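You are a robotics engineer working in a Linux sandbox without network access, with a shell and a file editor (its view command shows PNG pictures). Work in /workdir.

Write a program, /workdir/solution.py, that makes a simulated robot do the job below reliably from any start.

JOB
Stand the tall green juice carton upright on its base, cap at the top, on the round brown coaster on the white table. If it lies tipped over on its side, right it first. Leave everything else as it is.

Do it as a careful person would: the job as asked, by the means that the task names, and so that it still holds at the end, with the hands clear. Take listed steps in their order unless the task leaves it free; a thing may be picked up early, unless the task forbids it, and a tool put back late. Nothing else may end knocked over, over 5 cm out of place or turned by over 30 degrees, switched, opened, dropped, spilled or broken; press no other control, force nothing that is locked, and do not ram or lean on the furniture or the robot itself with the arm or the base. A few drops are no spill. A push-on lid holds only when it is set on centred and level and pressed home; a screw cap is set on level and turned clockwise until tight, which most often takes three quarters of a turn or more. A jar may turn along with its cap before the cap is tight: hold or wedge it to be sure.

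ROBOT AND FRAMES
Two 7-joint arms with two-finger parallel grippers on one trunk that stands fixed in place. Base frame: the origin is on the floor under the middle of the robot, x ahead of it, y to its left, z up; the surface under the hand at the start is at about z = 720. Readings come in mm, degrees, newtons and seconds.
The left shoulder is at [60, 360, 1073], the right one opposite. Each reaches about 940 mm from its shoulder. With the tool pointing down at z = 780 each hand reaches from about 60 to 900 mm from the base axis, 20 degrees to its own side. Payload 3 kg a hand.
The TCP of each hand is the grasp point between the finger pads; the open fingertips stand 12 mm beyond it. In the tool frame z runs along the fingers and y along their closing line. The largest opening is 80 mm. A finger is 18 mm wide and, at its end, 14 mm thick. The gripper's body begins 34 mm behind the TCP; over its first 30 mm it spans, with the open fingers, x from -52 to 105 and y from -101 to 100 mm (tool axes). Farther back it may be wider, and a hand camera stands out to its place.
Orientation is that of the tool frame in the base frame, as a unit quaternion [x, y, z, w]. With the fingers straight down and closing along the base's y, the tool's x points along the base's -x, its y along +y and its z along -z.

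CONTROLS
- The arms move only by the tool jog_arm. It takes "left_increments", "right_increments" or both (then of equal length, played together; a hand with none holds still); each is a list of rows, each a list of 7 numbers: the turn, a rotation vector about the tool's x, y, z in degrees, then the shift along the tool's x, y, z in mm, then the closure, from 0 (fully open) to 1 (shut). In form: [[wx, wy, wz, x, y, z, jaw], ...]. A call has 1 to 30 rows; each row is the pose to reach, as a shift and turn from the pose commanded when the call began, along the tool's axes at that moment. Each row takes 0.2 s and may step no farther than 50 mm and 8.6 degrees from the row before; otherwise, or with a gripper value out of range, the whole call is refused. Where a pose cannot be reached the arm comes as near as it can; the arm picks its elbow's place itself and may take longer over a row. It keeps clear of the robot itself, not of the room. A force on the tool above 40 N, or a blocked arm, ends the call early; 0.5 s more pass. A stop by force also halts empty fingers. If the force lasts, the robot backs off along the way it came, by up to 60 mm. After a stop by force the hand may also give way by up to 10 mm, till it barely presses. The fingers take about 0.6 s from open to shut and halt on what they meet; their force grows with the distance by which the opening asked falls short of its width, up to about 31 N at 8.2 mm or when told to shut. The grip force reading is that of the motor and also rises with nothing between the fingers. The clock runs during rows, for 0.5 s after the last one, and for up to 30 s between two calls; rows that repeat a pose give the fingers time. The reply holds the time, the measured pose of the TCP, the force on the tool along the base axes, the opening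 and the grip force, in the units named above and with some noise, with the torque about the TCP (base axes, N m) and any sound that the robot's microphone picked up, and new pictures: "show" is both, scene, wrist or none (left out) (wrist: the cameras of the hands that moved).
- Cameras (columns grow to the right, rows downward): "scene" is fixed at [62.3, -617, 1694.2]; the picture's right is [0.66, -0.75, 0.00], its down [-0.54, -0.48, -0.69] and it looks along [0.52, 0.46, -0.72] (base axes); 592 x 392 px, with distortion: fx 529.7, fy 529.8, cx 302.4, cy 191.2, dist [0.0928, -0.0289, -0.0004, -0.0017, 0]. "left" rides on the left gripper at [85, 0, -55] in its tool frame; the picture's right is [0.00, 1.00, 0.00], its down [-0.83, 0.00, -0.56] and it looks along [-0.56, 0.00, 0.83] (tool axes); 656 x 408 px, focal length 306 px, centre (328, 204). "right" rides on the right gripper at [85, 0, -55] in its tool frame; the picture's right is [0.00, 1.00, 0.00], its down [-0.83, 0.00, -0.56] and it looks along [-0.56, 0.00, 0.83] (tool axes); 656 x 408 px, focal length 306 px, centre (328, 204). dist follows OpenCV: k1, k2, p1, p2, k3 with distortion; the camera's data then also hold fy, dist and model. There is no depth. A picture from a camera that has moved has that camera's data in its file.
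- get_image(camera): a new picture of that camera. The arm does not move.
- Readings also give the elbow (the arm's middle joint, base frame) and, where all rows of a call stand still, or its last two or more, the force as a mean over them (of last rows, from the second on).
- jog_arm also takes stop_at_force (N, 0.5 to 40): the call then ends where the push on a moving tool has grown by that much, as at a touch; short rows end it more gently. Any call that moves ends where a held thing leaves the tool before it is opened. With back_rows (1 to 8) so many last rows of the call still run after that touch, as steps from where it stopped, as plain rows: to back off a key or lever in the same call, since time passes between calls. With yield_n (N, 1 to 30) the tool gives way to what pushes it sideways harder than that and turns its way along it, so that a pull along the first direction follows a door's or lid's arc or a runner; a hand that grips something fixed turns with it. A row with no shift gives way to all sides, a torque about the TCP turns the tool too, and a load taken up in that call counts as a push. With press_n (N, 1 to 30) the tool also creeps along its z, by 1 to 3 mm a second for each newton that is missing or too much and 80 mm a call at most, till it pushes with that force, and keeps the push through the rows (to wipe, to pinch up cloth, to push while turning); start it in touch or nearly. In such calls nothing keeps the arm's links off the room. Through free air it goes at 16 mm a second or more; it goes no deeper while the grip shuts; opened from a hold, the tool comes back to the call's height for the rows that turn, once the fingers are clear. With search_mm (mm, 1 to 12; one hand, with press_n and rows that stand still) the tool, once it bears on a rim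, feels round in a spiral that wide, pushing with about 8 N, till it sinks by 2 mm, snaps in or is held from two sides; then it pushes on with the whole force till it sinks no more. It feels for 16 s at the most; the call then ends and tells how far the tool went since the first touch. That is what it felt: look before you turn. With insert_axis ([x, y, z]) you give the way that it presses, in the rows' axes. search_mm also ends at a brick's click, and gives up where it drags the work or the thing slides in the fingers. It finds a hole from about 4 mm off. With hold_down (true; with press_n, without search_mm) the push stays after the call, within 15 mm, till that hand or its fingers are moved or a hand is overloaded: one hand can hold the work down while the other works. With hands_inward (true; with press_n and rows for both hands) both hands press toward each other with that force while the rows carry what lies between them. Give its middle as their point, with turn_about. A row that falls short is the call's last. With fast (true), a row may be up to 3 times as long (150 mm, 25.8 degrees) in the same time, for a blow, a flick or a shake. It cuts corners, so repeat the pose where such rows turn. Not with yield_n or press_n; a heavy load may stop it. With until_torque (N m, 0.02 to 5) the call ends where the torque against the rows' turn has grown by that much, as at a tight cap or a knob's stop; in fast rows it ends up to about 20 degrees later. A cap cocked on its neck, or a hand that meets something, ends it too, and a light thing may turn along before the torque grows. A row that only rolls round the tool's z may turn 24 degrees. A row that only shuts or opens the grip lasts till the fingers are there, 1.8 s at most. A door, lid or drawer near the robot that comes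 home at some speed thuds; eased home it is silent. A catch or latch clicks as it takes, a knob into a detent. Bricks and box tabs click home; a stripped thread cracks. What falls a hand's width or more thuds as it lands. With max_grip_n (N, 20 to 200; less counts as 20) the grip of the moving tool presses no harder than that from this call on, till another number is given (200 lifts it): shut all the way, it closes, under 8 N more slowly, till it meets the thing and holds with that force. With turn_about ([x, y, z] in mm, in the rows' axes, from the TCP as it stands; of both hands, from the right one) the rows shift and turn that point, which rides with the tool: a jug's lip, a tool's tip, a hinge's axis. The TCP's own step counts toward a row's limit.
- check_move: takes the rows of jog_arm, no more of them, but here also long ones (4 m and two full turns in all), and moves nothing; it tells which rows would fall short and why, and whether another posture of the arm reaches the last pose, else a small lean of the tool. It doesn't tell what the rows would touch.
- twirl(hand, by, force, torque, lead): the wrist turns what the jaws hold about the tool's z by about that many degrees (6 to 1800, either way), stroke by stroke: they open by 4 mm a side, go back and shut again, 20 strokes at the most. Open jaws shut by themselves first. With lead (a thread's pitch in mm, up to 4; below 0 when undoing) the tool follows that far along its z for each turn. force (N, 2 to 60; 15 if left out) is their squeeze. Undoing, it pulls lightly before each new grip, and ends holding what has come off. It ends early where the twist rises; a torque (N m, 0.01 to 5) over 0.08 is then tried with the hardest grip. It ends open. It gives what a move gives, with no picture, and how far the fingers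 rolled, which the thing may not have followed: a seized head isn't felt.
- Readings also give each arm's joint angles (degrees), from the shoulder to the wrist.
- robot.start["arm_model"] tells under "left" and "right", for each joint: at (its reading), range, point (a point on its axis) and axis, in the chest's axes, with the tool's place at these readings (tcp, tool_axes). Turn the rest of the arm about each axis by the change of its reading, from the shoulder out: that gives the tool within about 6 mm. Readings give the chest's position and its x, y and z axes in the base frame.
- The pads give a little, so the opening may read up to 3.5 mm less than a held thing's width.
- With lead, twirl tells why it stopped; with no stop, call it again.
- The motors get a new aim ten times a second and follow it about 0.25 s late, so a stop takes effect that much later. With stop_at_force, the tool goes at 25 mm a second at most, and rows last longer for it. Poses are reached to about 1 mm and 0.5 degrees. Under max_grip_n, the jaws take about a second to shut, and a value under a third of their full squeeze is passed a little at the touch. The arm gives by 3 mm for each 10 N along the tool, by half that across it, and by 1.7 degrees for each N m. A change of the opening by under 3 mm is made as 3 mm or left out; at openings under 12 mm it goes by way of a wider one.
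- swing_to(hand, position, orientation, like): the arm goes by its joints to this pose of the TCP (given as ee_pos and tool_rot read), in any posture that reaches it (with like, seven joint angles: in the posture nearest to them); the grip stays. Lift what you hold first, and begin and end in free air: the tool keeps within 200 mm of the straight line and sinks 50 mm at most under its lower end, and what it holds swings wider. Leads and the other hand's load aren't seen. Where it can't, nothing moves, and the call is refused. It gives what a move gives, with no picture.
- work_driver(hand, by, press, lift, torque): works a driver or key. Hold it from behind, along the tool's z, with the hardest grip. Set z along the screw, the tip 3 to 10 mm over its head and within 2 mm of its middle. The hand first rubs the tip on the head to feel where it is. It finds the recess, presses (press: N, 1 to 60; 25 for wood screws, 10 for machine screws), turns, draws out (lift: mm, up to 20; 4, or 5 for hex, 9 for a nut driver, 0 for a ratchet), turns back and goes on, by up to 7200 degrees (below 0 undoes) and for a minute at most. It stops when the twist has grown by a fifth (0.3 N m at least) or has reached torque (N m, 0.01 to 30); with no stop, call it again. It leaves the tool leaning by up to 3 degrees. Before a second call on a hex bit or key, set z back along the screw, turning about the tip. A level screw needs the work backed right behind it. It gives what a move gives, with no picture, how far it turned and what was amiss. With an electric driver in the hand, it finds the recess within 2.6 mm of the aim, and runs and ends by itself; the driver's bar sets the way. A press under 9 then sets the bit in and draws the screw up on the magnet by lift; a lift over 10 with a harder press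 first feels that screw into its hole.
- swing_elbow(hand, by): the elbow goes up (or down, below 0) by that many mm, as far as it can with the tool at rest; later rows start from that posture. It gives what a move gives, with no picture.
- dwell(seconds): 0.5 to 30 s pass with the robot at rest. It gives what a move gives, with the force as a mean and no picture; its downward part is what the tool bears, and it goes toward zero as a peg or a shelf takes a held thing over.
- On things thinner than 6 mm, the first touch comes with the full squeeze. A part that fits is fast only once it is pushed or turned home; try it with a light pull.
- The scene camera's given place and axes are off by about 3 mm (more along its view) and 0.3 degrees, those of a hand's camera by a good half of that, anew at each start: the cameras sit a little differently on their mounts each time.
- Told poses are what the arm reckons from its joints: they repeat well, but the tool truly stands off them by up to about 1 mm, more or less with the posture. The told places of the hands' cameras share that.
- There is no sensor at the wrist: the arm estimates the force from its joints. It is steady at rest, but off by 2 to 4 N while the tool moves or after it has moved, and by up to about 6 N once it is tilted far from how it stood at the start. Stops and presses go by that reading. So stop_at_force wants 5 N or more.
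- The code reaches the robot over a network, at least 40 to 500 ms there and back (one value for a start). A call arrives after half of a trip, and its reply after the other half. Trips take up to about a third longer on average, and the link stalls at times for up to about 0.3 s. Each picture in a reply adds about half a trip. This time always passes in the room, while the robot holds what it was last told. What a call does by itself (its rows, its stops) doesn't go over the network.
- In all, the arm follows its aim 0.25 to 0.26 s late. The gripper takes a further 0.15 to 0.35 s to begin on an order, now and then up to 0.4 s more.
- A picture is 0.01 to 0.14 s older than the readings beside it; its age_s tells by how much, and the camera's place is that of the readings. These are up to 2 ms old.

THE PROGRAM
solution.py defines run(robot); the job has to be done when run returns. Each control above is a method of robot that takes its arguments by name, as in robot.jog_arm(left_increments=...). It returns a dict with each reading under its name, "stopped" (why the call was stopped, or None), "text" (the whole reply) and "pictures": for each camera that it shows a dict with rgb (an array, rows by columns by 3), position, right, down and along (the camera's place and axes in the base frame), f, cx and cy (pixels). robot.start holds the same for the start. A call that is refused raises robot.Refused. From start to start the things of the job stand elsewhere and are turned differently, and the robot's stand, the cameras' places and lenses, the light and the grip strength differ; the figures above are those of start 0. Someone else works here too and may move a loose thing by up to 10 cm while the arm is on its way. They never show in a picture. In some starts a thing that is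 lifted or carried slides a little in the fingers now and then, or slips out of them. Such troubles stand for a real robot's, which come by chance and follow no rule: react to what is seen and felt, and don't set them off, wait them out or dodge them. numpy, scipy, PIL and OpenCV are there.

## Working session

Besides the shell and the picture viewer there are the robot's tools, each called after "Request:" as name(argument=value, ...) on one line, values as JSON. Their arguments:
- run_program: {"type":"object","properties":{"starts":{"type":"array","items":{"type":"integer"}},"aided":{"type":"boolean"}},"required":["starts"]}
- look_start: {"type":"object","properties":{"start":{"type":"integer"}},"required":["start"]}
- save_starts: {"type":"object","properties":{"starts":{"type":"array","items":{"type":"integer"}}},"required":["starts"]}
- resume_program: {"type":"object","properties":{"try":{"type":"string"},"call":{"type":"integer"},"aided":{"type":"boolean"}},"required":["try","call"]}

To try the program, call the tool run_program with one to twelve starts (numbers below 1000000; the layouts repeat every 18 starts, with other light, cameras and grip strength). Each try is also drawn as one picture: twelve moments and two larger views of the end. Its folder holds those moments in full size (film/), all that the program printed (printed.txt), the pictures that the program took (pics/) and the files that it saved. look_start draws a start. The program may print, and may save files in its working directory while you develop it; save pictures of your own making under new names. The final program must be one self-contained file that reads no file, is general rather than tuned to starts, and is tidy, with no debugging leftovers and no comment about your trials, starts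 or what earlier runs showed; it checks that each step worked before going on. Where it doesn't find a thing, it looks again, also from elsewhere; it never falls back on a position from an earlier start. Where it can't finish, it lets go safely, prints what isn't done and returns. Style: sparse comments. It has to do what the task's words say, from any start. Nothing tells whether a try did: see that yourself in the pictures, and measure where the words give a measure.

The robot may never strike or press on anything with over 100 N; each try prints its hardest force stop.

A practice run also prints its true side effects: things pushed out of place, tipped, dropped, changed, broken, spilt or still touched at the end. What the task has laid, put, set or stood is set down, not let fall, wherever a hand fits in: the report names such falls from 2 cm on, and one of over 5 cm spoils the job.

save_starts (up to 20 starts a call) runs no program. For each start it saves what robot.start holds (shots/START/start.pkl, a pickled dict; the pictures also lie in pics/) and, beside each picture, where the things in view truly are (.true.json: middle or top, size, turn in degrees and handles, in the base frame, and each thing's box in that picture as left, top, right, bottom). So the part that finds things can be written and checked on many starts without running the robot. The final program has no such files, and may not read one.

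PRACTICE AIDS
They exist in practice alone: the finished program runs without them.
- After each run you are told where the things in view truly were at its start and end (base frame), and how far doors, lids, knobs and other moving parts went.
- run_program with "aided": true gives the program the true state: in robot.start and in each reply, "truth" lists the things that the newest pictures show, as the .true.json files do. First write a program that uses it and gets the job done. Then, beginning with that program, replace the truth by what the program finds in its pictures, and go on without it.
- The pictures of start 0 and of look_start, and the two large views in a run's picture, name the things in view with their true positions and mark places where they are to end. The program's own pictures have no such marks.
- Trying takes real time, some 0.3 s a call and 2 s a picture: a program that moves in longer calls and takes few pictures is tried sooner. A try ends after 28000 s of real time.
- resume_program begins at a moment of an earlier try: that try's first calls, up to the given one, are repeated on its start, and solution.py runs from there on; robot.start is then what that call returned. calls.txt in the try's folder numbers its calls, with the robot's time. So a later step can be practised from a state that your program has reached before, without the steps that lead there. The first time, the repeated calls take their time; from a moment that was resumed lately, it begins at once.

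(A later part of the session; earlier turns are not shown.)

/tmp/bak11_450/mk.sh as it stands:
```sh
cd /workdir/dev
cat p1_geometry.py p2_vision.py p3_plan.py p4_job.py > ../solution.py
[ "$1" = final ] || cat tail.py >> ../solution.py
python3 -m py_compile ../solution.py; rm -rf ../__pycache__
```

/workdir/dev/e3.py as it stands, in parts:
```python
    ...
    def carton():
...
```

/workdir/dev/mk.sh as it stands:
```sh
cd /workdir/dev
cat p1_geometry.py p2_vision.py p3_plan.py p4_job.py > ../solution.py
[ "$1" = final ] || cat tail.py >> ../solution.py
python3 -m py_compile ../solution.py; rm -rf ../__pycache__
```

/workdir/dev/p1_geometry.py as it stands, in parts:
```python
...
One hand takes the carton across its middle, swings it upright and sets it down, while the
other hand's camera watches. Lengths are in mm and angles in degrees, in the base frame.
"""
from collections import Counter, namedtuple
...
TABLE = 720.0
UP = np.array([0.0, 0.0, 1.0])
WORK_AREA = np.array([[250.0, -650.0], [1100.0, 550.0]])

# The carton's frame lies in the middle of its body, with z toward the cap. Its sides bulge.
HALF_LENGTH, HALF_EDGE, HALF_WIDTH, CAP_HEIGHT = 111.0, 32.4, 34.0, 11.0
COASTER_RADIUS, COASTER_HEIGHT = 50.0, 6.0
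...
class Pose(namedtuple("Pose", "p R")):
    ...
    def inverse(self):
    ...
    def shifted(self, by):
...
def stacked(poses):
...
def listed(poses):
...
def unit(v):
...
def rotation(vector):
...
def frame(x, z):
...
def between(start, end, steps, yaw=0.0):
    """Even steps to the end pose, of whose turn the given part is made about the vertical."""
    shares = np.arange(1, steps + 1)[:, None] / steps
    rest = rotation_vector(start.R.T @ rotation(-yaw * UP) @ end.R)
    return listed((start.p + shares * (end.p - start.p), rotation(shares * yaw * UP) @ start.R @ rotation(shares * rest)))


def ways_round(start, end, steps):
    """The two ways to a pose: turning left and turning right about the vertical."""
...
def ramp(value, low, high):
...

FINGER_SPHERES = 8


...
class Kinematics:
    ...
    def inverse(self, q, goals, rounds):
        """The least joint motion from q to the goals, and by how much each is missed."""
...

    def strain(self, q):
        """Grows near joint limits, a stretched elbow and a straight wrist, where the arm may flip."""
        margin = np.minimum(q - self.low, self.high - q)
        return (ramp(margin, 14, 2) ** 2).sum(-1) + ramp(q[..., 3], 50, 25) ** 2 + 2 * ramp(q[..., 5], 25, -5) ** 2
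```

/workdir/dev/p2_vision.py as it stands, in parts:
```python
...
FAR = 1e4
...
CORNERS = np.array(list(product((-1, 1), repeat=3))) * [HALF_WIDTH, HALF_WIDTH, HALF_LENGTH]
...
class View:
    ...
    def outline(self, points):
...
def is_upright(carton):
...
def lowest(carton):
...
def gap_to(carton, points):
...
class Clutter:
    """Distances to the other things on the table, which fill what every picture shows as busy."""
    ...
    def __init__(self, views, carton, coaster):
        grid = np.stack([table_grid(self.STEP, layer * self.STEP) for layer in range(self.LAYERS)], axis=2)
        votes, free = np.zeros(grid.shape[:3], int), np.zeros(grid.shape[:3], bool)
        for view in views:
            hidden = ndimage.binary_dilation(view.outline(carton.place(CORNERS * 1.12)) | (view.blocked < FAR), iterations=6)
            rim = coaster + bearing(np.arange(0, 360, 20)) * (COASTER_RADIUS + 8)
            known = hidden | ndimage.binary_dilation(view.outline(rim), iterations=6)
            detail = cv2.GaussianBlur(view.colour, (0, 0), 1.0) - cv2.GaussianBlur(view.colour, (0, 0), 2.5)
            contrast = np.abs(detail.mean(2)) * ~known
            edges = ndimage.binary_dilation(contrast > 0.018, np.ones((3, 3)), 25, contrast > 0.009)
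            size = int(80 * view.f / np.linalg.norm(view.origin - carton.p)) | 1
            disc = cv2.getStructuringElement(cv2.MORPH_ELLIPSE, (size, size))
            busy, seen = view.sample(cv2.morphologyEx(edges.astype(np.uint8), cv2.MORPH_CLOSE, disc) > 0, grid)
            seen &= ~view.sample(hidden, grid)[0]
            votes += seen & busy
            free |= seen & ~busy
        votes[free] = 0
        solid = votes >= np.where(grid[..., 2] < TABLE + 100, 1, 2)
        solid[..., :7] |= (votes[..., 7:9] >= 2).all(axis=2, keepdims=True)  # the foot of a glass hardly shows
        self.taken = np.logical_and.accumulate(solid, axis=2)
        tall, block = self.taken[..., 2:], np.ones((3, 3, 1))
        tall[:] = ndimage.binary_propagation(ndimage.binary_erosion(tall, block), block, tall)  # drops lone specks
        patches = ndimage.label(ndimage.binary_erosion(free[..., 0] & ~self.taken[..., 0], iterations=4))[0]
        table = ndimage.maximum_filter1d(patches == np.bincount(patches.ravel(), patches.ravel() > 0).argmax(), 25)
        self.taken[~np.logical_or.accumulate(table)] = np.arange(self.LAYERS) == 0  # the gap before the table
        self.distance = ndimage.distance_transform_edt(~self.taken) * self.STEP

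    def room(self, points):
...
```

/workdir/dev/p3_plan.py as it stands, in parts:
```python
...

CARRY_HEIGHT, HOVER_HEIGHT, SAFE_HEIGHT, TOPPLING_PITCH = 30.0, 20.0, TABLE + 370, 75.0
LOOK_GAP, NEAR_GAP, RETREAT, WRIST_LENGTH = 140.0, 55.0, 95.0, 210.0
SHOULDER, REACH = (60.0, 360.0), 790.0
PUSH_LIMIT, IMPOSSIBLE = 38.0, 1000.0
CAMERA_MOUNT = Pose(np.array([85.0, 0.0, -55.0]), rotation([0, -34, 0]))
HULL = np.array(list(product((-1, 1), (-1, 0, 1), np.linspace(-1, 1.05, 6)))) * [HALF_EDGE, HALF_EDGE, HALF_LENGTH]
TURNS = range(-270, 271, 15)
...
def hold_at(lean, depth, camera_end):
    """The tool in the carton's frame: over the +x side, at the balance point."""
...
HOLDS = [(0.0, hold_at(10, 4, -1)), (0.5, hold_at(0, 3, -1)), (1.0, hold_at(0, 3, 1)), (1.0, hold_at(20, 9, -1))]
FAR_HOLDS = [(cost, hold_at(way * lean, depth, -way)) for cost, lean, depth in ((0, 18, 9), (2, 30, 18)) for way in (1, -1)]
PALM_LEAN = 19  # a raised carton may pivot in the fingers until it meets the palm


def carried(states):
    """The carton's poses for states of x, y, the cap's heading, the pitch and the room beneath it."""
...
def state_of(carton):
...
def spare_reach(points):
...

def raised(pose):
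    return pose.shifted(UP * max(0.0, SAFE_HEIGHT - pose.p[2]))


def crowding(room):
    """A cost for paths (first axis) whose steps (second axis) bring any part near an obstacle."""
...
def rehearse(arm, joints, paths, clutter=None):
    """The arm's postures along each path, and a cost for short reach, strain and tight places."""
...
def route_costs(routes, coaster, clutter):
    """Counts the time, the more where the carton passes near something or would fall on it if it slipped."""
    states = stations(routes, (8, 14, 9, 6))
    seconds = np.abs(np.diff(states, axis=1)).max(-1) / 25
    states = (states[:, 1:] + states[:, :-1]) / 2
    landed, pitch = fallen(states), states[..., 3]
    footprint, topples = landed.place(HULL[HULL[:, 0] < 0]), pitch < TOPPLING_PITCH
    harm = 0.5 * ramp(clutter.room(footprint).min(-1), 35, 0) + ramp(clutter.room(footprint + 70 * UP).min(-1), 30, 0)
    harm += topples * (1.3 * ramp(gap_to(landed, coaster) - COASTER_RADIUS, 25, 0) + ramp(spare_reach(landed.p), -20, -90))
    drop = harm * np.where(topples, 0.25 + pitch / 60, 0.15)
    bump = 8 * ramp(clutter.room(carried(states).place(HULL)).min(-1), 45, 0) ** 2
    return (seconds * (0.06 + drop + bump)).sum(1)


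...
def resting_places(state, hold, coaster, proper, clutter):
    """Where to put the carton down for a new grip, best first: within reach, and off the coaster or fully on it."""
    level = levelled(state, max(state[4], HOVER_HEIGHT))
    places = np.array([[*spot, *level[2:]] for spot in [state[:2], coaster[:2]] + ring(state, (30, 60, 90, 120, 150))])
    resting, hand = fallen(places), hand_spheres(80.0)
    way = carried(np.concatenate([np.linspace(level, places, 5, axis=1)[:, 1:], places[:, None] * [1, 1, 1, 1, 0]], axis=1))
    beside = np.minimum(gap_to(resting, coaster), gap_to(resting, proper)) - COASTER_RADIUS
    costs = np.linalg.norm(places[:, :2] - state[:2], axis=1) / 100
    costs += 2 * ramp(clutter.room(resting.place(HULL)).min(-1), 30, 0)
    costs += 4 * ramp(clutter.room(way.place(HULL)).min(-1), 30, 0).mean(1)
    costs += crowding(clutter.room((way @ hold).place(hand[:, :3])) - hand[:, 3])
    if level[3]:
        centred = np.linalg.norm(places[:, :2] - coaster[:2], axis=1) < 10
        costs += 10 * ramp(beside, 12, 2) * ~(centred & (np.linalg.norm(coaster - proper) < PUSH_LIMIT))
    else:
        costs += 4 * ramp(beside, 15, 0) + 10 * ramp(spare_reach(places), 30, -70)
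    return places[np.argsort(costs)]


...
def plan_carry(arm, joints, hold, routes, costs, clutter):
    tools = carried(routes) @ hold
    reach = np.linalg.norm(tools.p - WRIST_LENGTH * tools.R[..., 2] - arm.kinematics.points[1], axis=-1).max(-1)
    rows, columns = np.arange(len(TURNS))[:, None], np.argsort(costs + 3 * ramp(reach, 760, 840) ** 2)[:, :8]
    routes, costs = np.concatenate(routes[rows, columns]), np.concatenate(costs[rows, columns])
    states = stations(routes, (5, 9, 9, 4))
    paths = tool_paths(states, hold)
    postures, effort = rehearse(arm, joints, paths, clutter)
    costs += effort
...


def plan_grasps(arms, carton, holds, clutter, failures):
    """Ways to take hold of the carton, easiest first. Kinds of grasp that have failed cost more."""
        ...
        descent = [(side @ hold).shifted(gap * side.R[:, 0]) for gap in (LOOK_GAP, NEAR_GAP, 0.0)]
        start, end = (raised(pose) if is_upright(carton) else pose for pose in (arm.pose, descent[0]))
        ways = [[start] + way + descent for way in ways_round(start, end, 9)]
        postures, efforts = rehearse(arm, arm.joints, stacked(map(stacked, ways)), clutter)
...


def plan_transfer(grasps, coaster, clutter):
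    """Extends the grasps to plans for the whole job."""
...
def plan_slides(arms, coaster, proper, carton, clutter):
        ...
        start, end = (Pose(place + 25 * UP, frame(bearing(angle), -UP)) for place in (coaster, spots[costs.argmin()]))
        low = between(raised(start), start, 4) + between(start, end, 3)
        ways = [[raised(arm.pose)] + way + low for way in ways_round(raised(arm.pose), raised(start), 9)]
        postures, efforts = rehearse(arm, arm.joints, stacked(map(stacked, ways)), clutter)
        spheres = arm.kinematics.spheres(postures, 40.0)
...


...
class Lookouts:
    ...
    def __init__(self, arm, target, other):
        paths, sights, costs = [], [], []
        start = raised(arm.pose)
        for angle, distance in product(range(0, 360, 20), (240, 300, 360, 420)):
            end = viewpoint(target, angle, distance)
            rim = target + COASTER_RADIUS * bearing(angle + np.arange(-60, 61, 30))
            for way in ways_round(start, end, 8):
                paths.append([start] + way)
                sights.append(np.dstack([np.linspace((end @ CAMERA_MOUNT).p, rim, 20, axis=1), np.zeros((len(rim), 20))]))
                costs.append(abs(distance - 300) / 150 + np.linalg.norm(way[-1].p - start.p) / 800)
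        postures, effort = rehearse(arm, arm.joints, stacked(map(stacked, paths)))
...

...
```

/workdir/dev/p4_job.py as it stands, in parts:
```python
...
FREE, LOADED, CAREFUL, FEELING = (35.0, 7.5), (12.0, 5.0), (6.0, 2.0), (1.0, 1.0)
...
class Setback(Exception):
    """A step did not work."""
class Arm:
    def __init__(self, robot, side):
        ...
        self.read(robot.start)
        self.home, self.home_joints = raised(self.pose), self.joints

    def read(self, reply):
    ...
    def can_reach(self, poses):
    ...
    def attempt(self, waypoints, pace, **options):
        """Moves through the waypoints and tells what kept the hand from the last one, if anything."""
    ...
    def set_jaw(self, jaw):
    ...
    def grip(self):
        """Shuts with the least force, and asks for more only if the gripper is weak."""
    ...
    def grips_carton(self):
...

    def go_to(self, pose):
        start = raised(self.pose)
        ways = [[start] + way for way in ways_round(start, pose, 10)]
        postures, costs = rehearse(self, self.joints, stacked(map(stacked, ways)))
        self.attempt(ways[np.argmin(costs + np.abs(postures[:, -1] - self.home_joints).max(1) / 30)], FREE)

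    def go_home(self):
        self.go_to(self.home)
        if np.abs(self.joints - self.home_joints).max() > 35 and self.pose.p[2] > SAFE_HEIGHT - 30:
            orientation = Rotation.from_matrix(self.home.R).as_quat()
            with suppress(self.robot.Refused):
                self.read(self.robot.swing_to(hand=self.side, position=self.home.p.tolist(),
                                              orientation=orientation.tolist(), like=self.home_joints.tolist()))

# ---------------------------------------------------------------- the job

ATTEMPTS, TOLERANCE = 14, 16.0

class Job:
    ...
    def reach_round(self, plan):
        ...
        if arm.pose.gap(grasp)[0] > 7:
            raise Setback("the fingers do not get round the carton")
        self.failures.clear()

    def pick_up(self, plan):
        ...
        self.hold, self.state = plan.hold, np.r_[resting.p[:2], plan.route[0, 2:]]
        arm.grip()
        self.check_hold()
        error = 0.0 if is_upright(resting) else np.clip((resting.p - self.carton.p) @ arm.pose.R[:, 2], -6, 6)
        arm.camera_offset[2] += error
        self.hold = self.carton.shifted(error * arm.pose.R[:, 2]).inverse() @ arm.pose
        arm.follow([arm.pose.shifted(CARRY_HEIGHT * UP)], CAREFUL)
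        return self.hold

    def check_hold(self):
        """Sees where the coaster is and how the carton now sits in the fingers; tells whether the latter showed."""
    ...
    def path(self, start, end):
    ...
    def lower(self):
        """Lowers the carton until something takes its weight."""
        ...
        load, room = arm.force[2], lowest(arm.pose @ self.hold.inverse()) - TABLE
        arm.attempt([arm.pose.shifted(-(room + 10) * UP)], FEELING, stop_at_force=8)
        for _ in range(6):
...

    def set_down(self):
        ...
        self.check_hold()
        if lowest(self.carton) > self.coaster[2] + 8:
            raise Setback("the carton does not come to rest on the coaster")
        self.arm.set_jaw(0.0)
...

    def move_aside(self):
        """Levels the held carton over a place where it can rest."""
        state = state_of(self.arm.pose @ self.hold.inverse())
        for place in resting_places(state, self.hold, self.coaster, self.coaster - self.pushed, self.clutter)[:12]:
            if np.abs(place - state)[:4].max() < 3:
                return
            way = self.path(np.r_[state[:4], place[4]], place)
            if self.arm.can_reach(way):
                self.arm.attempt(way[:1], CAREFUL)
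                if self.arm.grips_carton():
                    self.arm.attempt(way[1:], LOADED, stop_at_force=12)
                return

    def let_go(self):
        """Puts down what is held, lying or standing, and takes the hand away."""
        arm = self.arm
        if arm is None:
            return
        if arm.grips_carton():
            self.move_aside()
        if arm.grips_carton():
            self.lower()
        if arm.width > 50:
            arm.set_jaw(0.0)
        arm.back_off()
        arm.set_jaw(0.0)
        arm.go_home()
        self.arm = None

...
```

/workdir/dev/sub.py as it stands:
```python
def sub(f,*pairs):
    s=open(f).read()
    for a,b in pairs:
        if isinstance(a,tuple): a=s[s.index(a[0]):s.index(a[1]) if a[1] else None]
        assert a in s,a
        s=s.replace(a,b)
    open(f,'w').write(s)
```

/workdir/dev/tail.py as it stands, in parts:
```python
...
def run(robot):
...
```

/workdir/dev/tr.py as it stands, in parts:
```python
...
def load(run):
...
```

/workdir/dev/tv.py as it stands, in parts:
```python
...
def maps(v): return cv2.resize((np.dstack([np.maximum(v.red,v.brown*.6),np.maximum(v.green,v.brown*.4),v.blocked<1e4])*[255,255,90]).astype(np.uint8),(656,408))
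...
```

```bash
cd /workdir/dev; python3 - <<'E'
from sub import sub
sub('p1_geometry.py',
('HALF_LENGTH, HALF_EDGE, HALF_WIDTH, CAP_HEIGHT = 111.0, 32.4, 34.0, 11.0','HALF_LENGTH, HALF_EDGE, HALF_WIDTH = 111.0, 32.4, 34.0'),
('''WORK_AREA = np.array([[250.0, -650.0], [1100.0, 550.0]])
''','''WORK_AREA = np.array([[250.0, -650.0], [1100.0, 550.0]])
SAFE_HEIGHT = TABLE + 370
'''),
('''    return listed((start.p + shares * (end.p - start.p), rotation(shares * yaw * UP) @ start.R @ rotation(shares * rest)))
''','''    turns = rotation(shares * yaw * UP) @ start.R @ rotation(shares * rest)
    return listed((start.p + shares * (end.p - start.p), turns))
'''),
('''FINGER_SPHERES = 8
''','''FINGER_SPHERES, WRIST_LENGTH, EASY_STRETCH = 8, 210.0, 760.0
'''),
('''    def strain(self, q):''','''    def stretch(self, tools):
        """From the shoulder to the wrist."""
        return tools.p - WRIST_LENGTH * tools.R[..., 2] - self.points[1]

    def raised(self, pose):
        """The pose at a safe height, and drawn in if the arm would not reach it there."""
        pose = pose.shifted(UP * max(0.0, SAFE_HEIGHT - pose.p[2]))
        stretch = self.stretch(pose)
        return pose.shifted(unit(stretch * [1, 1, 0]) * min(0.0, EASY_STRETCH - np.linalg.norm(stretch)))

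    def strain(self, q):'''))
sub('p2_vision.py',
('''            hidden = ndimage.binary_dilation(view.outline(carton.place(CORNERS * 1.12)) | (view.blocked < FAR), iterations=6)
''','''            hidden = view.outline(carton.place(CORNERS * 1.12)) | (view.blocked < FAR)
            hidden = ndimage.binary_dilation(hidden, iterations=6)
'''))
sub('p3_plan.py',
('''CARRY_HEIGHT, HOVER_HEIGHT, SAFE_HEIGHT, TOPPLING_PITCH = 30.0, 20.0, TABLE + 370, 75.0
LOOK_GAP, NEAR_GAP, RETREAT, WRIST_LENGTH = 140.0, 55.0, 95.0, 210.0
''','''CARRY_HEIGHT, HOVER_HEIGHT, TOPPLING_PITCH = 30.0, 20.0, 75.0
LOOK_GAP, NEAR_GAP, RETREAT = 140.0, 55.0, 95.0
'''),
('''FAR_HOLDS = [(cost, hold_at(way * lean, depth, -way)) for cost, lean, depth in ((0, 18, 9), (2, 30, 18)) for way in (1, -1)]
''','''FAR_HOLDS = [(cost, hold_at(way * lean, depth, -way))
             for cost, lean, depth in ((0, 18, 9), (2, 30, 18)) for way in (1, -1)]
'''),
('''def raised(pose):
    return pose.shifted(UP * max(0.0, SAFE_HEIGHT - pose.p[2]))


''',''),
('''    harm += topples * (1.3 * ramp(gap_to(landed, coaster) - COASTER_RADIUS, 25, 0) + ramp(spare_reach(landed.p), -20, -90))
''','''    harm += topples * 1.3 * ramp(gap_to(landed, coaster) - COASTER_RADIUS, 25, 0)
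    harm += topples * ramp(spare_reach(landed.p), -20, -90)
'''),
('''    way = carried(np.concatenate([np.linspace(level, places, 5, axis=1)[:, 1:], places[:, None] * [1, 1, 1, 1, 0]], axis=1))
''','''    across, down = np.linspace(level, places, 5, axis=1)[:, 1:], places[:, None] * [1, 1, 1, 1, 0]
    way = carried(np.concatenate([across, down], axis=1))
'''),
('''    tools = carried(routes) @ hold
    reach = np.linalg.norm(tools.p - WRIST_LENGTH * tools.R[..., 2] - arm.kinematics.points[1], axis=-1).max(-1)
    rows, columns = np.arange(len(TURNS))[:, None], np.argsort(costs + 3 * ramp(reach, 760, 840) ** 2)[:, :8]
''','''    excess = np.linalg.norm(arm.kinematics.stretch(carried(routes) @ hold), axis=-1).max(-1) - EASY_STRETCH
    rows, columns = np.arange(len(TURNS))[:, None], np.argsort(costs + 3 * ramp(excess, 0, 80) ** 2)[:, :8]
'''),
('''        start, end = (raised(pose) if is_upright(carton) else pose for pose in (arm.pose, descent[0]))
''','''        start, end = (arm.kinematics.raised(pose) if is_upright(carton) else pose for pose in (arm.pose, descent[0]))
'''),
('''        low = between(raised(start), start, 4) + between(start, end, 3)
        ways = [[raised(arm.pose)] + way + low for way in ways_round(raised(arm.pose), raised(start), 9)]
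''','''        here, above = arm.kinematics.raised(arm.pose), arm.kinematics.raised(start)
        low = between(above, start, 4) + between(start, end, 3)
        ways = [[here] + way + low for way in ways_round(here, above, 9)]
'''),
('''        start = raised(arm.pose)
        for angle''','''        start = arm.kinematics.raised(arm.pose)
        for angle'''),
('''            for way in ways_round(start, end, 8):
                paths.append([start] + way)
                sights.append(np.dstack([np.linspace((end @ CAMERA_MOUNT).p, rim, 20, axis=1), np.zeros((len(rim), 20))]))
''','''            sight = np.dstack([np.linspace((end @ CAMERA_MOUNT).p, rim, 20, axis=1), np.zeros((len(rim), 20))])
            for way in ways_round(start, end, 8):
                paths.append([start] + way)
                sights.append(sight)
'''))
sub('p4_job.py',
('self.home, self.home_joints = raised(self.pose), self.joints','self.home, self.home_joints = self.kinematics.raised(self.pose), self.joints'),
(('    def go_to(self, pose):','\n\n# ---------------------------------------------------------------- the job'),
'''    def go_to(self, pose):
        """Goes over the things on the table to a pose up high, and untwists the arm there."""
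        start = self.kinematics.raised(self.pose)
        ways = [[start] + way for way in ways_round(start, pose, 10)]
        postures, costs = rehearse(self, self.joints, stacked(map(stacked, ways)))
        self.attempt(ways[np.argmin(costs + np.abs(postures[:, -1] - self.home_joints).max(1) / 30)], FREE)
        if np.abs(self.joints - self.home_joints)[[0, 2, 4]].max() > 40 and self.pose.p[2] > SAFE_HEIGHT - 30:
            orientation = Rotation.from_matrix(pose.R).as_quat()
            with suppress(self.robot.Refused):
                self.read(self.robot.swing_to(hand=self.side, position=pose.p.tolist(),
                                              orientation=orientation.tolist(), like=self.home_joints.tolist()))
'''),
('''            raise Setback("the fingers do not get round the carton")
        self.failures.clear()
''','''            raise Setback("the fingers do not get round the carton")
'''),
('''        arm.grip()
        self.check_hold()
''','''        arm.grip()
        if not self.check_hold():
            arm.set_jaw(0.0)
            raise Setback("the carton does not sit in the fingers as planned")
        self.failures.clear()
'''),
('arm.pose.shifted(-(room + 10) * UP)','arm.pose.shifted(-(room + 50) * UP)'),
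('''        if lowest(self.carton) > self.coaster[2] + 8:
''','''        if lowest(self.carton) > self.coaster[2] + 8 or self.carton.R[2, 2] < np.cos(np.radians(8)):
'''),
(('    def move_aside(self):','        if arm.width > 50:'),
'''    def move_aside(self):
        """Levels the held carton over a place where it can rest, and tells what stopped it, if anything."""
        arm = self.arm
        state = state_of(arm.pose @ self.hold.inverse())
        for place in resting_places(state, self.hold, self.coaster, self.coaster - self.pushed, self.clutter)[:12]:
            if np.abs(place - state)[:4].max() < 3:
                break
            way = self.path(np.r_[state[:4], place[4]], place)
            if arm.can_reach(way):
                return arm.attempt(way[:1], CAREFUL) or arm.attempt(way[1:], LOADED, stop_at_force=12)
        return None

    def let_go(self):
        """Puts down what is held, lying or standing, and takes the hand away."""
        arm = self.arm
        if arm is None:
            return
        with suppress(Setback):
            for _ in range(3):
                if not (arm.grips_carton() and self.move_aside()):
                    break
                self.check_hold()
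        if arm.grips_carton():
            self.lower()
'''),
('arm.go_home()','arm.go_to(arm.home)'))
E
sh mk.sh; awk 'length>120{print FNR": "length}' ../solution.py | head -3; grep -n "raised\|go_home" p?_*.py
```

```text
1191: 131
1197: 206
1205: 381
p1_geometry.py:166:    def raised(self, pose):
p3_plan.py:26:PALM_LEAN = 19  # a raised carton may pivot in the fingers until it meets the palm
p3_plan.py:174:        start, end = (arm.kinematics.raised(pose) if is_upright(carton) else pose for pose in (arm.pose, descent[0]))
p3_plan.py:201:        here, above = arm.kinematics.raised(arm.pose), arm.kinematics.raised(start)
p3_plan.py:229:        start = arm.kinematics.raised(arm.pose)
p4_job.py:21:        self.home, self.home_joints = self.kinematics.raised(self.pose), self.joints
p4_job.py:97:        start = self.kinematics.raised(self.pose)
```

Request:
run_program(starts=[5,10,15,17], aided=true)

```text
start 5: the program ran to its end; ended at 153 s after 58 calls; force stops 0; side effects: none; picture: runs/020_start5/film.png
truly, at the start (base frame, mm): juice carton middle [760.0, -75.0, 754.0], turned 98.0 degrees; coaster middle [639.0, -4.0, 723.0], turned -5.0 degrees; lid middle [760.0, -190.0, 754.0], turned 98.0 degrees; short bendy straw middle [770.0, -284.0, 723.0], turned 6.0 degrees; short bendy straw middle [770.0, -262.0, 723.0], turned 3.0 degrees; short bendy straw middle [770.0, -240.0, 723.0], turned 0.0 degrees; tumbler middle [760.0, 115.0, 766.0], turned -90.0 degrees; near loop of the green cup middle [892.0, 181.0, 793.0], turned to 0.0 degrees (shut 0.0, open 160.0); straw bag middle [904.0, 332.0, 731.0]; green straw cup middle [934.0, 149.0, 772.0], turned -90.0 degrees
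truly, at the end (base frame, mm): juice carton middle [640.0, -1.0, 842.0], turned -30.0 degrees; coaster middle [639.0, -4.0, 723.0], turned -5.0 degrees; lid middle [640.0, -1.0, 957.0], turned -30.0 degrees; tumbler middle [760.0, 115.0, 766.0], turned -90.0 degrees; near loop of the green cup middle [892.0, 181.0, 793.0], turned to 0.0 degrees (shut 0.0, open 160.0); green straw cup middle [934.0, 149.0, 772.0], turned -90.0 degrees; straw bag middle [904.0, 332.0, 731.0]
truly, parts that move: near loop of the green cup turns from 0 (shut) to 160 (open) degrees: 0 at the start, 0 to 0 on the way, 0 at the end; far loop of the green cup turns from 0 (shut) to 160 (open) degrees: 0 at the start, 0 to 0 on the way, 0 at the end
fake late 0 55
Setback: the carton does not sit in the fingers as planned
The carton stands on the coaster.

start 10: the program ran to its end; ended at 139 s after 59 calls; force stops 0; side effects: none; picture: runs/020_start10/film.png
truly, at the start (base frame, mm): juice carton middle [710.0, -75.0, 754.0], turned 98.0 degrees; coaster middle [541.0, -7.0, 723.0], turned 156.0 degrees; lid middle [710.0, -190.0, 754.0], turned 98.0 degrees; short bendy straw middle [720.0, -240.0, 723.0], turned 0.0 degrees; short bendy straw middle [720.0, -262.0, 723.0], turned 3.0 degrees; short bendy straw middle [720.0, -284.0, 723.0], turned 6.0 degrees; near loop of the green cup middle [842.0, 181.0, 793.0], turned to 0.0 degrees (shut 0.0, open 160.0); tumbler middle [710.0, 115.0, 766.0], turned -90.0 degrees; green straw cup middle [884.0, 149.0, 772.0], turned -90.0 degrees; far loop of the green cup middle [910.0, 115.0, 793.0], turned to 0.0 degrees (shut 0.0, open 160.0); straw bag middle [854.0, 332.0, 731.0]
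truly, at the end (base frame, mm): juice carton middle [542.0, -5.0, 842.0], turned 0.0 degrees; coaster middle [541.0, -7.0, 723.0], turned 156.0 degrees; lid middle [542.0, -5.0, 957.0], turned 0.0 degrees; tumbler middle [710.0, 115.0, 766.0], turned -90.0 degrees; near loop of the green cup middle [842.0, 181.0, 793.0], turned to 0.0 degrees (shut 0.0, open 160.0); short bendy straw middle [720.0, -240.0, 723.0], turned 0.0 degrees; short bendy straw middle [720.0, -262.0, 723.0], turned 3.0 degrees
truly, parts that move: near loop of the green cup turns from 0 (shut) to 160 (open) degrees: 0 at the start, 0 to 0 on the way, 0 at the end; far loop of the green cup turns from 0 (shut) to 160 (open) degrees: 0 at the start, 0 to 0 on the way, 0 at the end
fake late 0 -60
Setback: the carton does not sit in the fingers as planned
The carton stands on the coaster.

start 15: the program ran to its end; ended at 142 s after 64 calls; force stops 0; side effects: none; picture: runs/020_start15/film.png
truly, at the start (base frame, mm): juice carton middle [710.0, -125.0, 754.0], turned 98.0 degrees; coaster middle [552.0, -118.0, 723.0], turned -75.0 degrees; tumbler middle [710.0, 65.0, 766.0], turned -90.0 degrees; near loop of the green cup middle [842.0, 131.0, 793.0], turned to 0.0 degrees (shut 0.0, open 160.0); lid middle [710.0, -240.0, 754.0], turned 98.0 degrees; short bendy straw middle [720.0, -334.0, 723.0], turned 6.0 degrees; short bendy straw middle [720.0, -312.0, 723.0], turned 3.0 degrees; short bendy straw middle [720.0, -290.0, 723.0], turned 0.0 degrees; green straw cup middle [884.0, 99.0, 772.0], turned -90.0 degrees; far loop of the green cup middle [910.0, 65.0, 793.0], turned to 0.0 degrees (shut 0.0, open 160.0); straw bag middle [854.0,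 282.0, 731.0]
truly, at the end (base frame, mm): juice carton middle [554.0, -117.0, 842.0], turned -31.0 degrees; coaster middle [552.0, -118.0, 723.0], turned -75.0 degrees; lid middle [554.0, -117.0, 957.0], turned -31.0 degrees; tumbler middle [710.0, 65.0, 766.0], turned -90.0 degrees; near loop of the green cup middle [842.0, 131.0, 793.0], turned to 0.0 degrees (shut 0.0, open 160.0); far loop of the green cup middle [910.0, 65.0, 793.0], turned to 0.0 degrees (shut 0.0, open 160.0); green straw cup middle [884.0, 99.0, 772.0], turned -90.0 degrees; short bendy straw middle [720.0, -290.0, 723.0], turned 0.0 degrees
truly, parts that move: near loop of the green cup turns from 0 (shut) to 160 (open) degrees: 0 at the start, 0 to 0 on the way, 0 at the end; far loop of the green cup turns from 0 (shut) to 160 (open) degrees: 0 at the start, 0 to 0 on the way, 0 at the end
fake mid 10 50
Setback: the carton does not sit in the fingers as planned
The carton stands on the coaster.

start 17: the program ran to its end; ended at 132 s after 57 calls; force stops 0; side effects: none; picture: runs/020_start17/film.png
truly, at the start (base frame, mm): juice carton middle [760.0, -125.0, 754.0], turned 98.0 degrees; coaster middle [607.0, -36.0, 723.0], turned 111.0 degrees; tumbler middle [760.0, 65.0, 766.0], turned -90.0 degrees; near loop of the green cup middle [892.0, 131.0, 793.0], turned to 0.0 degrees (shut 0.0, open 160.0); lid middle [760.0, -239.0, 754.0], turned 98.0 degrees; short bendy straw middle [770.0, -290.0, 723.0], turned 0.0 degrees; short bendy straw middle [770.0, -312.0, 723.0], turned 3.0 degrees; short bendy straw middle [770.0, -334.0, 723.0], turned 6.0 degrees; green straw cup middle [934.0, 99.0, 772.0], turned -90.0 degrees; straw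 bag middle [904.0, 282.0, 731.0]; far loop of the green cup middle [960.0, 65.0, 793.0], turned to 0.0 degrees (shut 0.0, open 160.0)
truly, at the end (base frame, mm): juice carton middle [607.0, -36.0, 842.0], turned -30.0 degrees; coaster middle [607.0, -36.0, 723.0], turned 111.0 degrees; lid middle [607.0, -36.0, 957.0], turned -30.0 degrees; tumbler middle [760.0, 65.0, 766.0], turned -90.0 degrees; near loop of the green cup middle [892.0, 131.0, 793.0], turned to 0.0 degrees (shut 0.0, open 160.0); green straw cup middle [934.0, 99.0, 772.0], turned -90.0 degrees; straw bag middle [904.0, 282.0, 731.0]
truly, parts that move: near loop of the green cup turns from 0 (shut) to 160 (open) degrees: 0 at the start, 0 to 0 on the way, 0 at the end; far loop of the green cup turns from 0 (shut) to 160 (open) degrees: 0 at the start, 0 to 0 on the way, 0 at the end
fake late 90 10
Setback: the fingers do not get round the carton
The carton stands on the coaster.
```

```bash
cd /workdir/dev; nproc; head -12 tv.py; cat > tn2.py <<'E'
from tc import *
import sys
from multiprocessing import Pool
class Fake:
    def __init__(s,d): s.start=d
runs=[f'018_start{s}' for s in (13,14,8,2,4,5,7,10,11,15,17,0)]
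def go(seed):
    rng=np.random.default_rng(seed); run=runs[seed%12]
    d,log=pickle.load(open(f'../runs/{run}/log.pkl','rb')); maps,plans,th=pickle.load(open(f'../runs/{run}/maps.pkl','rb'))
    m=maps[0]; e=[e for e in log if e[0]==m[0]][0]
    cl=Clutter.__new__(Clutter); cl.taken=np.unpackbits(m[1])[:np.prod(m[2])].reshape(m[2])>0; cl.distance=ndimage.distance_transform_edt(~cl.taken)*10.
    arms=[Arm(Fake(d),x) for x in('left','right')]
    for a in arms: a.read(e[1])
    c=np.array(e[3]['juice carton']['centre']); k=np.array(e[3]['coaster']['centre'])+3*UP
    up=rng.random()<.25
    for _ in range(1000):
        t=rng.random(); p=(t*c+(1-t)*k)[:2]+rng.uniform(-110,110,2); h=rng.uniform(-180,180)
        pose=carried(np.array([*p,h,90.*up,0]))
        if cl.room(pose.place(HULL)).min()>10 and p[0]>470 and (not up or gap_to(pose,k)>52): break
    G=plan_grasps(arms,pose,HOLDS,cl,Counter())
    P=[p for p in plan_transfer(G,k,cl) if p.cost<IMPOSSIBLE]
    b=min(P,key=lambda p:p.cost) if P else None
    return (round(b.cost,1) if b else 9999, run[9:], 'UP' if up else 'ly', p.round(), round(h), k[:2], len(G), b and b.arm.side, round(spare_reach(pose.p)))
if __name__=='__main__':
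    R=Pool(4).map(go,range(int(sys.argv[1])))
    print(np.percentile([r[0] for r in R],[25,50,75,90]))
    for r in sorted(R,key=lambda r:-r[0])[:14]: print(r)
E
time OMP_NUM_THREADS=1 OPENBLAS_NUM_THREADS=1 python3 tn2.py 120
```

```text
2
import pickle,glob,json,sys,time
src=''.join(open(f).read() for f in sorted(glob.glob('p[1-4]_*.py')))
exec(src)
np.set_printoptions(suppress=True,precision=1,linewidth=200)
def mkviews(start,r,worker=None):
    sp={s:Kinematics(start,s).spheres(np.array([r[s+'_joint angles']]),r[s+'_gripper_width'])[0] for s in('left','right')}
    V={}
    for n,p in r['pictures'].items():
        S=np.vstack([sp[s][:8] if s==n else sp[s] for s in sp])
        V[n]=View(p,white_of(start['pictures'][n]['rgb']),S,7. if n=='scene' else 1.5)
    return V
def draw(v,pose,k=None):
[ 3.3  4.4  6.6 11.1]
(9999, '4', 'ly', array([835., -80.]), -138, array([532., -52.]), 2, None, -34)
(np.float64(30.4), '15', 'ly', array([694., -53.]), 4, array([ 552., -118.]), 7, 'right', 86)
(np.float64(29.8), '10', 'ly', array([580.,   4.]), 107, array([541.,  -7.]), 7, 'right', 160)
(np.float64(29.2), '17', 'ly', array([676.,  -6.]), -33, array([607., -36.]), 8, 'left', 80)
(np.float64(25.4), '0', 'ly', array([702.,  24.]), -3, array([602.,  15.]), 7, 'left', 65)
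(np.float64(22.8), '8', 'ly', array([699., -34.]), 23, array([552., -67.]), 8, 'left', 73)
(np.float64(19.8), '4', 'ly', array([673.,  -0.]), 114, array([532., -52.]), 8, 'right', 79)
(np.float64(16.9), '8', 'ly', array([724., -24.]), -12, array([552., -67.]), 7, 'right', 46)
(np.float64(16.7), '4', 'UP', array([ 790., -178.]), -152, array([532., -52.]), 8, 'left', 37)
(np.float64(13.6), '5', 'ly', array([650.,  13.]), 126, array([639.,  -4.]), 8, 'right', 106)
(np.float64(12.5), '2', 'ly', array([603., -78.]), -12, array([571., -44.]), 8, 'left', 178)
(np.float64(11.4), '5', 'UP', array([ 759., -147.]), -164, array([639.,  -4.]), 4, 'left', 59)
(np.float64(11.1), '15', 'ly', array([619., -70.]), -79, array([ 552., -118.]), 8, 'right', 160)
(np.float64(11.0), '14', 'ly', array([ 727., -192.]), -155, array([ 671., -180.]), 4, 'right', 102)
real	6m7.275s
user	10m57.480s
sys	1m6.611s
```

```bash
cd /workdir/dev; sed -i "s/^_FAKE = .*/_FAKE = False/; s/^_FORCE = .*/_FORCE = 'j.state[3] > (50 if j.coaster[1] < -100 else 20)'/" tail.py; sh mk.sh; grep -n "^_FORCE\|^_FAKE" ../solution.py
```

```text
1247:_FORCE = 'j.state[3] > (50 if j.coaster[1] < -100 else 20)'
1267:_FAKE = False
```

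Request:
run_program(starts=[9,11,12,1,6], aided=true)

```text
start 9: the program ran to its end; ended at 84 s after 35 calls; force stops 0; side effects: none; picture: runs/021_start9/film.png
truly, at the start (base frame, mm): juice carton middle [768.0, -184.0, 760.0], turned -161.0 degrees; coaster middle [723.0, -209.0, 724.0], turned -60.0 degrees; tumbler middle [760.0, 15.0, 766.0], turned -90.0 degrees; lid middle [768.0, -299.0, 763.0], turned -161.0 degrees; short bendy straw middle [770.0, -384.0, 723.0], turned 6.0 degrees; short bendy straw middle [770.0, -362.0, 723.0], turned 3.0 degrees; short bendy straw middle [770.0, -340.0, 723.0], turned 0.0 degrees
truly, at the end (base frame, mm): juice carton middle [726.0, -210.0, 842.0], turned -50.0 degrees; coaster middle [722.0, -209.0, 723.0], turned -60.0 degrees; lid middle [726.0, -210.0, 957.0], turned -50.0 degrees; near loop of the green cup middle [892.0, 81.0, 793.0], turned to 0.0 degrees (shut 0.0, open 160.0); tumbler middle [760.0, 15.0, 766.0], turned -90.0 degrees; far loop of the green cup middle [960.0, 15.0, 793.0], turned to 0.0 degrees (shut 0.0, open 160.0); green straw cup middle [934.0, 49.0, 772.0], turned -90.0 degrees; straw bag middle [904.0, 232.0, 731.0]
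truly, parts that move: near loop of the green cup turns from 0 (shut) to 160 (open) degrees: 0 at the start, 0 to 0 on the way, 0 at the end; far loop of the green cup turns from 0 (shut) to 160 (open) degrees: 0 at the start, 0 to 0 on the way, 0 at the end
Setback: forced for practice
The carton stands on the coaster.

start 11: the program ran to its end; ended at 170 s after 76 calls; force stops 0; side effects: none; picture: runs/021_start11/film.png
truly, at the start (base frame, mm): juice carton middle [810.0, -125.0, 754.0], turned 98.0 degrees; coaster middle [578.0, -153.0, 723.0], turned 24.0 degrees; tumbler middle [810.0, 65.0, 766.0], turned -90.0 degrees; lid middle [810.0, -239.0, 754.0], turned 98.0 degrees
truly, at the end (base frame, mm): juice carton middle [577.0, -156.0, 842.0], turned -13.0 degrees; coaster middle [578.0, -153.0, 723.0], turned 23.0 degrees; lid middle [577.0, -156.0, 957.0], turned -13.0 degrees; tumbler middle [810.0, 65.0, 766.0], turned -90.0 degrees; near loop of the green cup middle [942.0, 131.0, 793.0], turned to 0.0 degrees (shut 0.0, open 160.0); green straw cup middle [984.0, 99.0, 772.0], turned -90.0 degrees; far loop of the green cup middle [1010.0, 65.0, 793.0], turned to 0.0 degrees (shut 0.0, open 160.0)
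truly, parts that move: near loop of the green cup turns from 0 (shut) to 160 (open) degrees: 0 at the start, 0 to 0 on the way, 0 at the end; far loop of the green cup turns from 0 (shut) to 160 (open) degrees: 0 at the start, 0 to 0 on the way, 0 at the end
Setback: forced for practice
The carton stands on the coaster.

start 12: the program ran to its end; ended at 204 s after 92 calls; force stops 0; side effects: none; picture: runs/021_start12/film.png
truly, at the start (base frame, mm): juice carton middle [760.0, -125.0, 754.0], turned 98.0 degrees; coaster middle [664.0, -114.0, 723.0], turned -143.0 degrees; tumbler middle [760.0, 65.0, 766.0], turned -90.0 degrees; near loop of the green cup middle [892.0, 131.0, 793.0], turned to 0.0 degrees (shut 0.0, open 160.0); lid middle [760.0, -240.0, 754.0], turned 98.0 degrees; short bendy straw middle [770.0, -312.0, 723.0], turned 3.0 degrees; short bendy straw middle [770.0, -290.0, 723.0], turned 0.0 degrees; short bendy straw middle [770.0, -334.0, 723.0], turned 6.0 degrees; green straw cup middle [934.0, 99.0, 772.0], turned -90.0 degrees; straw bag middle [904.0, 282.0, 731.0]; far loop of the green cup middle [960.0, 65.0, 793.0], turned to 0.0 degrees (shut 0.0, open 160.0)
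truly, at the end (base frame, mm): juice carton middle [665.0, -115.0, 842.0], turned -34.0 degrees; coaster middle [664.0, -114.0, 723.0], turned -143.0 degrees; lid middle [665.0, -115.0, 957.0], turned -34.0 degrees; short bendy straw middle [770.0, -290.0, 723.0], turned 0.0 degrees; short bendy straw middle [770.0, -312.0, 723.0], turned 3.0 degrees; short bendy straw middle [770.0, -334.0, 723.0], turned 6.0 degrees; tumbler middle [760.0, 65.0, 766.0], turned -90.0 degrees; near loop of the green cup middle [892.0, 131.0, 793.0], turned to 0.0 degrees (shut 0.0, open 160.0)
truly, parts that move: near loop of the green cup turns from 0 (shut) to 160 (open) degrees: 0 at the start, 0 to 0 on the way, 0 at the end; far loop of the green cup turns from 0 (shut) to 160 (open) degrees: 0 at the start, 0 to 0 on the way, 0 at the end
Setback: the carton has slid in the fingers
Setback: forced for practice
The carton stands on the coaster.

start 1: the program ran to its end; ended at 156 s after 71 calls; force stops 0; side effects: none; picture: runs/021_start1/film.png
truly, at the start (base frame, mm): juice carton middle [810.0, -125.0, 754.0], turned 98.0 degrees; coaster middle [721.0, -198.0, 723.0], turned -109.0 degrees; lid middle [810.0, -240.0, 754.0], turned 98.0 degrees; short bendy straw middle [820.0, -334.0, 723.0], turned 6.0 degrees; short bendy straw middle [820.0, -312.0, 723.0], turned 3.0 degrees; short bendy straw middle [820.0, -290.0, 723.0], turned 0.0 degrees; tumbler middle [810.0, 65.0, 766.0], turned -90.0 degrees
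truly, at the end (base frame, mm): juice carton middle [723.0, -198.0, 842.0], turned -40.0 degrees; coaster middle [721.0, -198.0, 723.0], turned -109.0 degrees; lid middle [723.0, -198.0, 957.0], turned -40.0 degrees; short bendy straw middle [820.0, -312.0, 723.0], turned 3.0 degrees; short bendy straw middle [820.0, -290.0, 723.0], turned 0.0 degrees; short bendy straw middle [820.0, -334.0, 723.0], turned 6.0 degrees; tumbler middle [810.0, 65.0, 766.0], turned -90.0 degrees; teaspoon middle [950.0, -509.0, 727.0], turned -10.0 degrees
truly, parts that move: near loop of the green cup turns from 0 (shut) to 160 (open) degrees: 0 at the start, 0 to 0 on the way, 0 at the end; far loop of the green cup turns from 0 (shut) to 160 (open) degrees: 0 at the start, 0 to 0 on the way, 0 at the end
Setback: forced for practice
The carton stands on the coaster.

start 6: the program ran to its end; ended at 212 s after 97 calls; force stops 0; side effects: none; picture: runs/021_start6/film.png
truly, at the start (base frame, mm): juice carton middle [760.0, -75.0, 754.0], turned 98.0 degrees; coaster middle [522.0, -102.0, 723.0], turned -102.0 degrees; tumbler middle [760.0, 115.0, 766.0], turned -90.0 degrees; near loop of the green cup middle [892.0, 181.0, 793.0], turned to 0.0 degrees (shut 0.0, open 160.0); lid middle [760.0, -189.0, 754.0], turned 98.0 degrees; short bendy straw middle [770.0, -284.0, 723.0], turned 6.0 degrees; short bendy straw middle [770.0, -262.0, 723.0], turned 3.0 degrees; short bendy straw middle [770.0, -240.0, 723.0], turned 0.0 degrees; green straw cup middle [934.0, 149.0, 772.0], turned -90.0 degrees; far loop of the green cup middle [960.0, 115.0, 793.0], turned to 0.0 degrees (shut 0.0, open 160.0); teaspoon middle [796.0, -420.0,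 727.0], turned -10.0 degrees; straw bag middle [904.0, 332.0, 731.0]
truly, at the end (base frame, mm): juice carton middle [524.0, -99.0, 842.0], turned -35.0 degrees; coaster middle [522.0, -102.0, 723.0], turned -102.0 degrees; lid middle [524.0, -99.0, 957.0], turned -35.0 degrees; short bendy straw middle [770.0, -240.0, 723.0], turned 0.0 degrees; short bendy straw middle [770.0, -262.0, 723.0], turned 3.0 degrees; short bendy straw middle [770.0, -284.0, 723.0], turned 6.0 degrees; tumbler middle [760.0, 115.0, 766.0], turned -90.0 degrees
truly, parts that move: near loop of the green cup turns from 0 (shut) to 160 (open) degrees: 0 at the start, 0 to 0 on the way, 0 at the end; far loop of the green cup turns from 0 (shut) to 160 (open) degrees: 0 at the start, 0 to 0 on the way, 0 at the end
Setback: forced for practice
Setback: the carton is not in the fingers
The carton stands on the coaster.
```

```bash
cd /workdir/dev; sed -i "s/^_FORCE = .*/_FORCE = None/" tail.py; python3 - <<'E'
from sub import sub
sub('p1_geometry.py',
('''other hand's camera watches. Lengths are in mm and angles in degrees, in the base frame.
''','''other hand's camera watches. If a step fails, the hand lets go safely and the job begins anew
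from what the cameras show. Lengths are in mm and angles in degrees, in the base frame.
'''))
E
sh mk.sh final; mkdir -p bak14; cp p?_*.py tail.py bak14/; cd ..; wc -l solution.py; grep -n "open(\|truth\|pickle\|_FORCE =\|print(" solution.py; awk 'length>120' solution.py | wc -l; grep -n "#" solution.py | grep -v -- "-----"; sed -n '/^    def set_down/,/^    def shift_carton/p' solution.py; md5sum solution.py
```

```text
1176 solution.py
774:GRIP_FORCE = 20
1167:                print("The carton stands on the coaster.")
1169:                    print("Not done: the coaster is not back in its place.")
1174:            print(f"Setback: {trouble}")
1176:    print("Not done: the carton does not stand on the coaster.")
0
21:# The carton's frame lies in the middle of its body, with z toward the cap. Its sides bulge.
292:GRAZING = 0.2  # a side seen flatter than this mirrors the room
294:# How far a guess may be off, along and about the carton's axes.
505:        solid[..., :7] |= (votes[..., 7:9] >= 2).all(axis=2, keepdims=True)  # the foot of a glass hardly shows
508:        tall[:] = ndimage.binary_propagation(ndimage.binary_erosion(tall, block), block, tall)  # drops lone specks
511:        self.taken[~np.logical_or.accumulate(table)] = np.arange(self.LAYERS) == 0  # the gap before the table
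530:SCHEDULES = [(1, 1), (0.6, 1), (0, 1), (0.3, 0.6)]  # the shares of the turn done before and after standing up
543:PALM_LEAN = 19  # a raised carton may pivot in the fingers until it meets the palm
800:            self.jaw = 0.0  # shutting further would pinch the carton that has slipped out
    def set_down(self):
        self.lower()
        self.check_hold()
        if lowest(self.carton) > self.coaster[2] + 8 or self.carton.R[2, 2] < np.cos(np.radians(8)):
            raise Setback("the carton does not come to rest on the coaster")
        self.arm.set_jaw(0.0)
        self.arm.back_off()
        self.arm = None

    def move_aside(self):
        """Levels the held carton over a place where it can rest, and tells what stopped it, if anything."""
        arm = self.arm
        state = state_of(arm.pose @ self.hold.inverse())
        for place in resting_places(state, self.hold, self.coaster, self.coaster - self.pushed, self.clutter)[:12]:
            if np.abs(place - state)[:4].max() < 3:
                break
            way = self.path(np.r_[state[:4], place[4]], place)
            if arm.can_reach(way):
                return arm.attempt(way[:1], CAREFUL) or arm.attempt(way[1:], LOADED, stop_at_force=12)
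        return None

    def let_go(self):
        """Puts down what is held, lying or standing, and takes the hand away."""
        arm = self.arm
        if arm is None:
            return
        with suppress(Setback):
            for _ in range(3):
                if not (arm.grips_carton() and self.move_aside()):
                    break
                self.check_hold()
        if arm.grips_carton():
            self.lower()
        if arm.width > 50:
            arm.set_jaw(0.0)
        arm.back_off()
        arm.set_jaw(0.0)
        arm.go_to(arm.home)
        self.arm = None

    def shift_carton(self):
dfae545feeb0598cd1fad8b2ff1acbb8  solution.py
```

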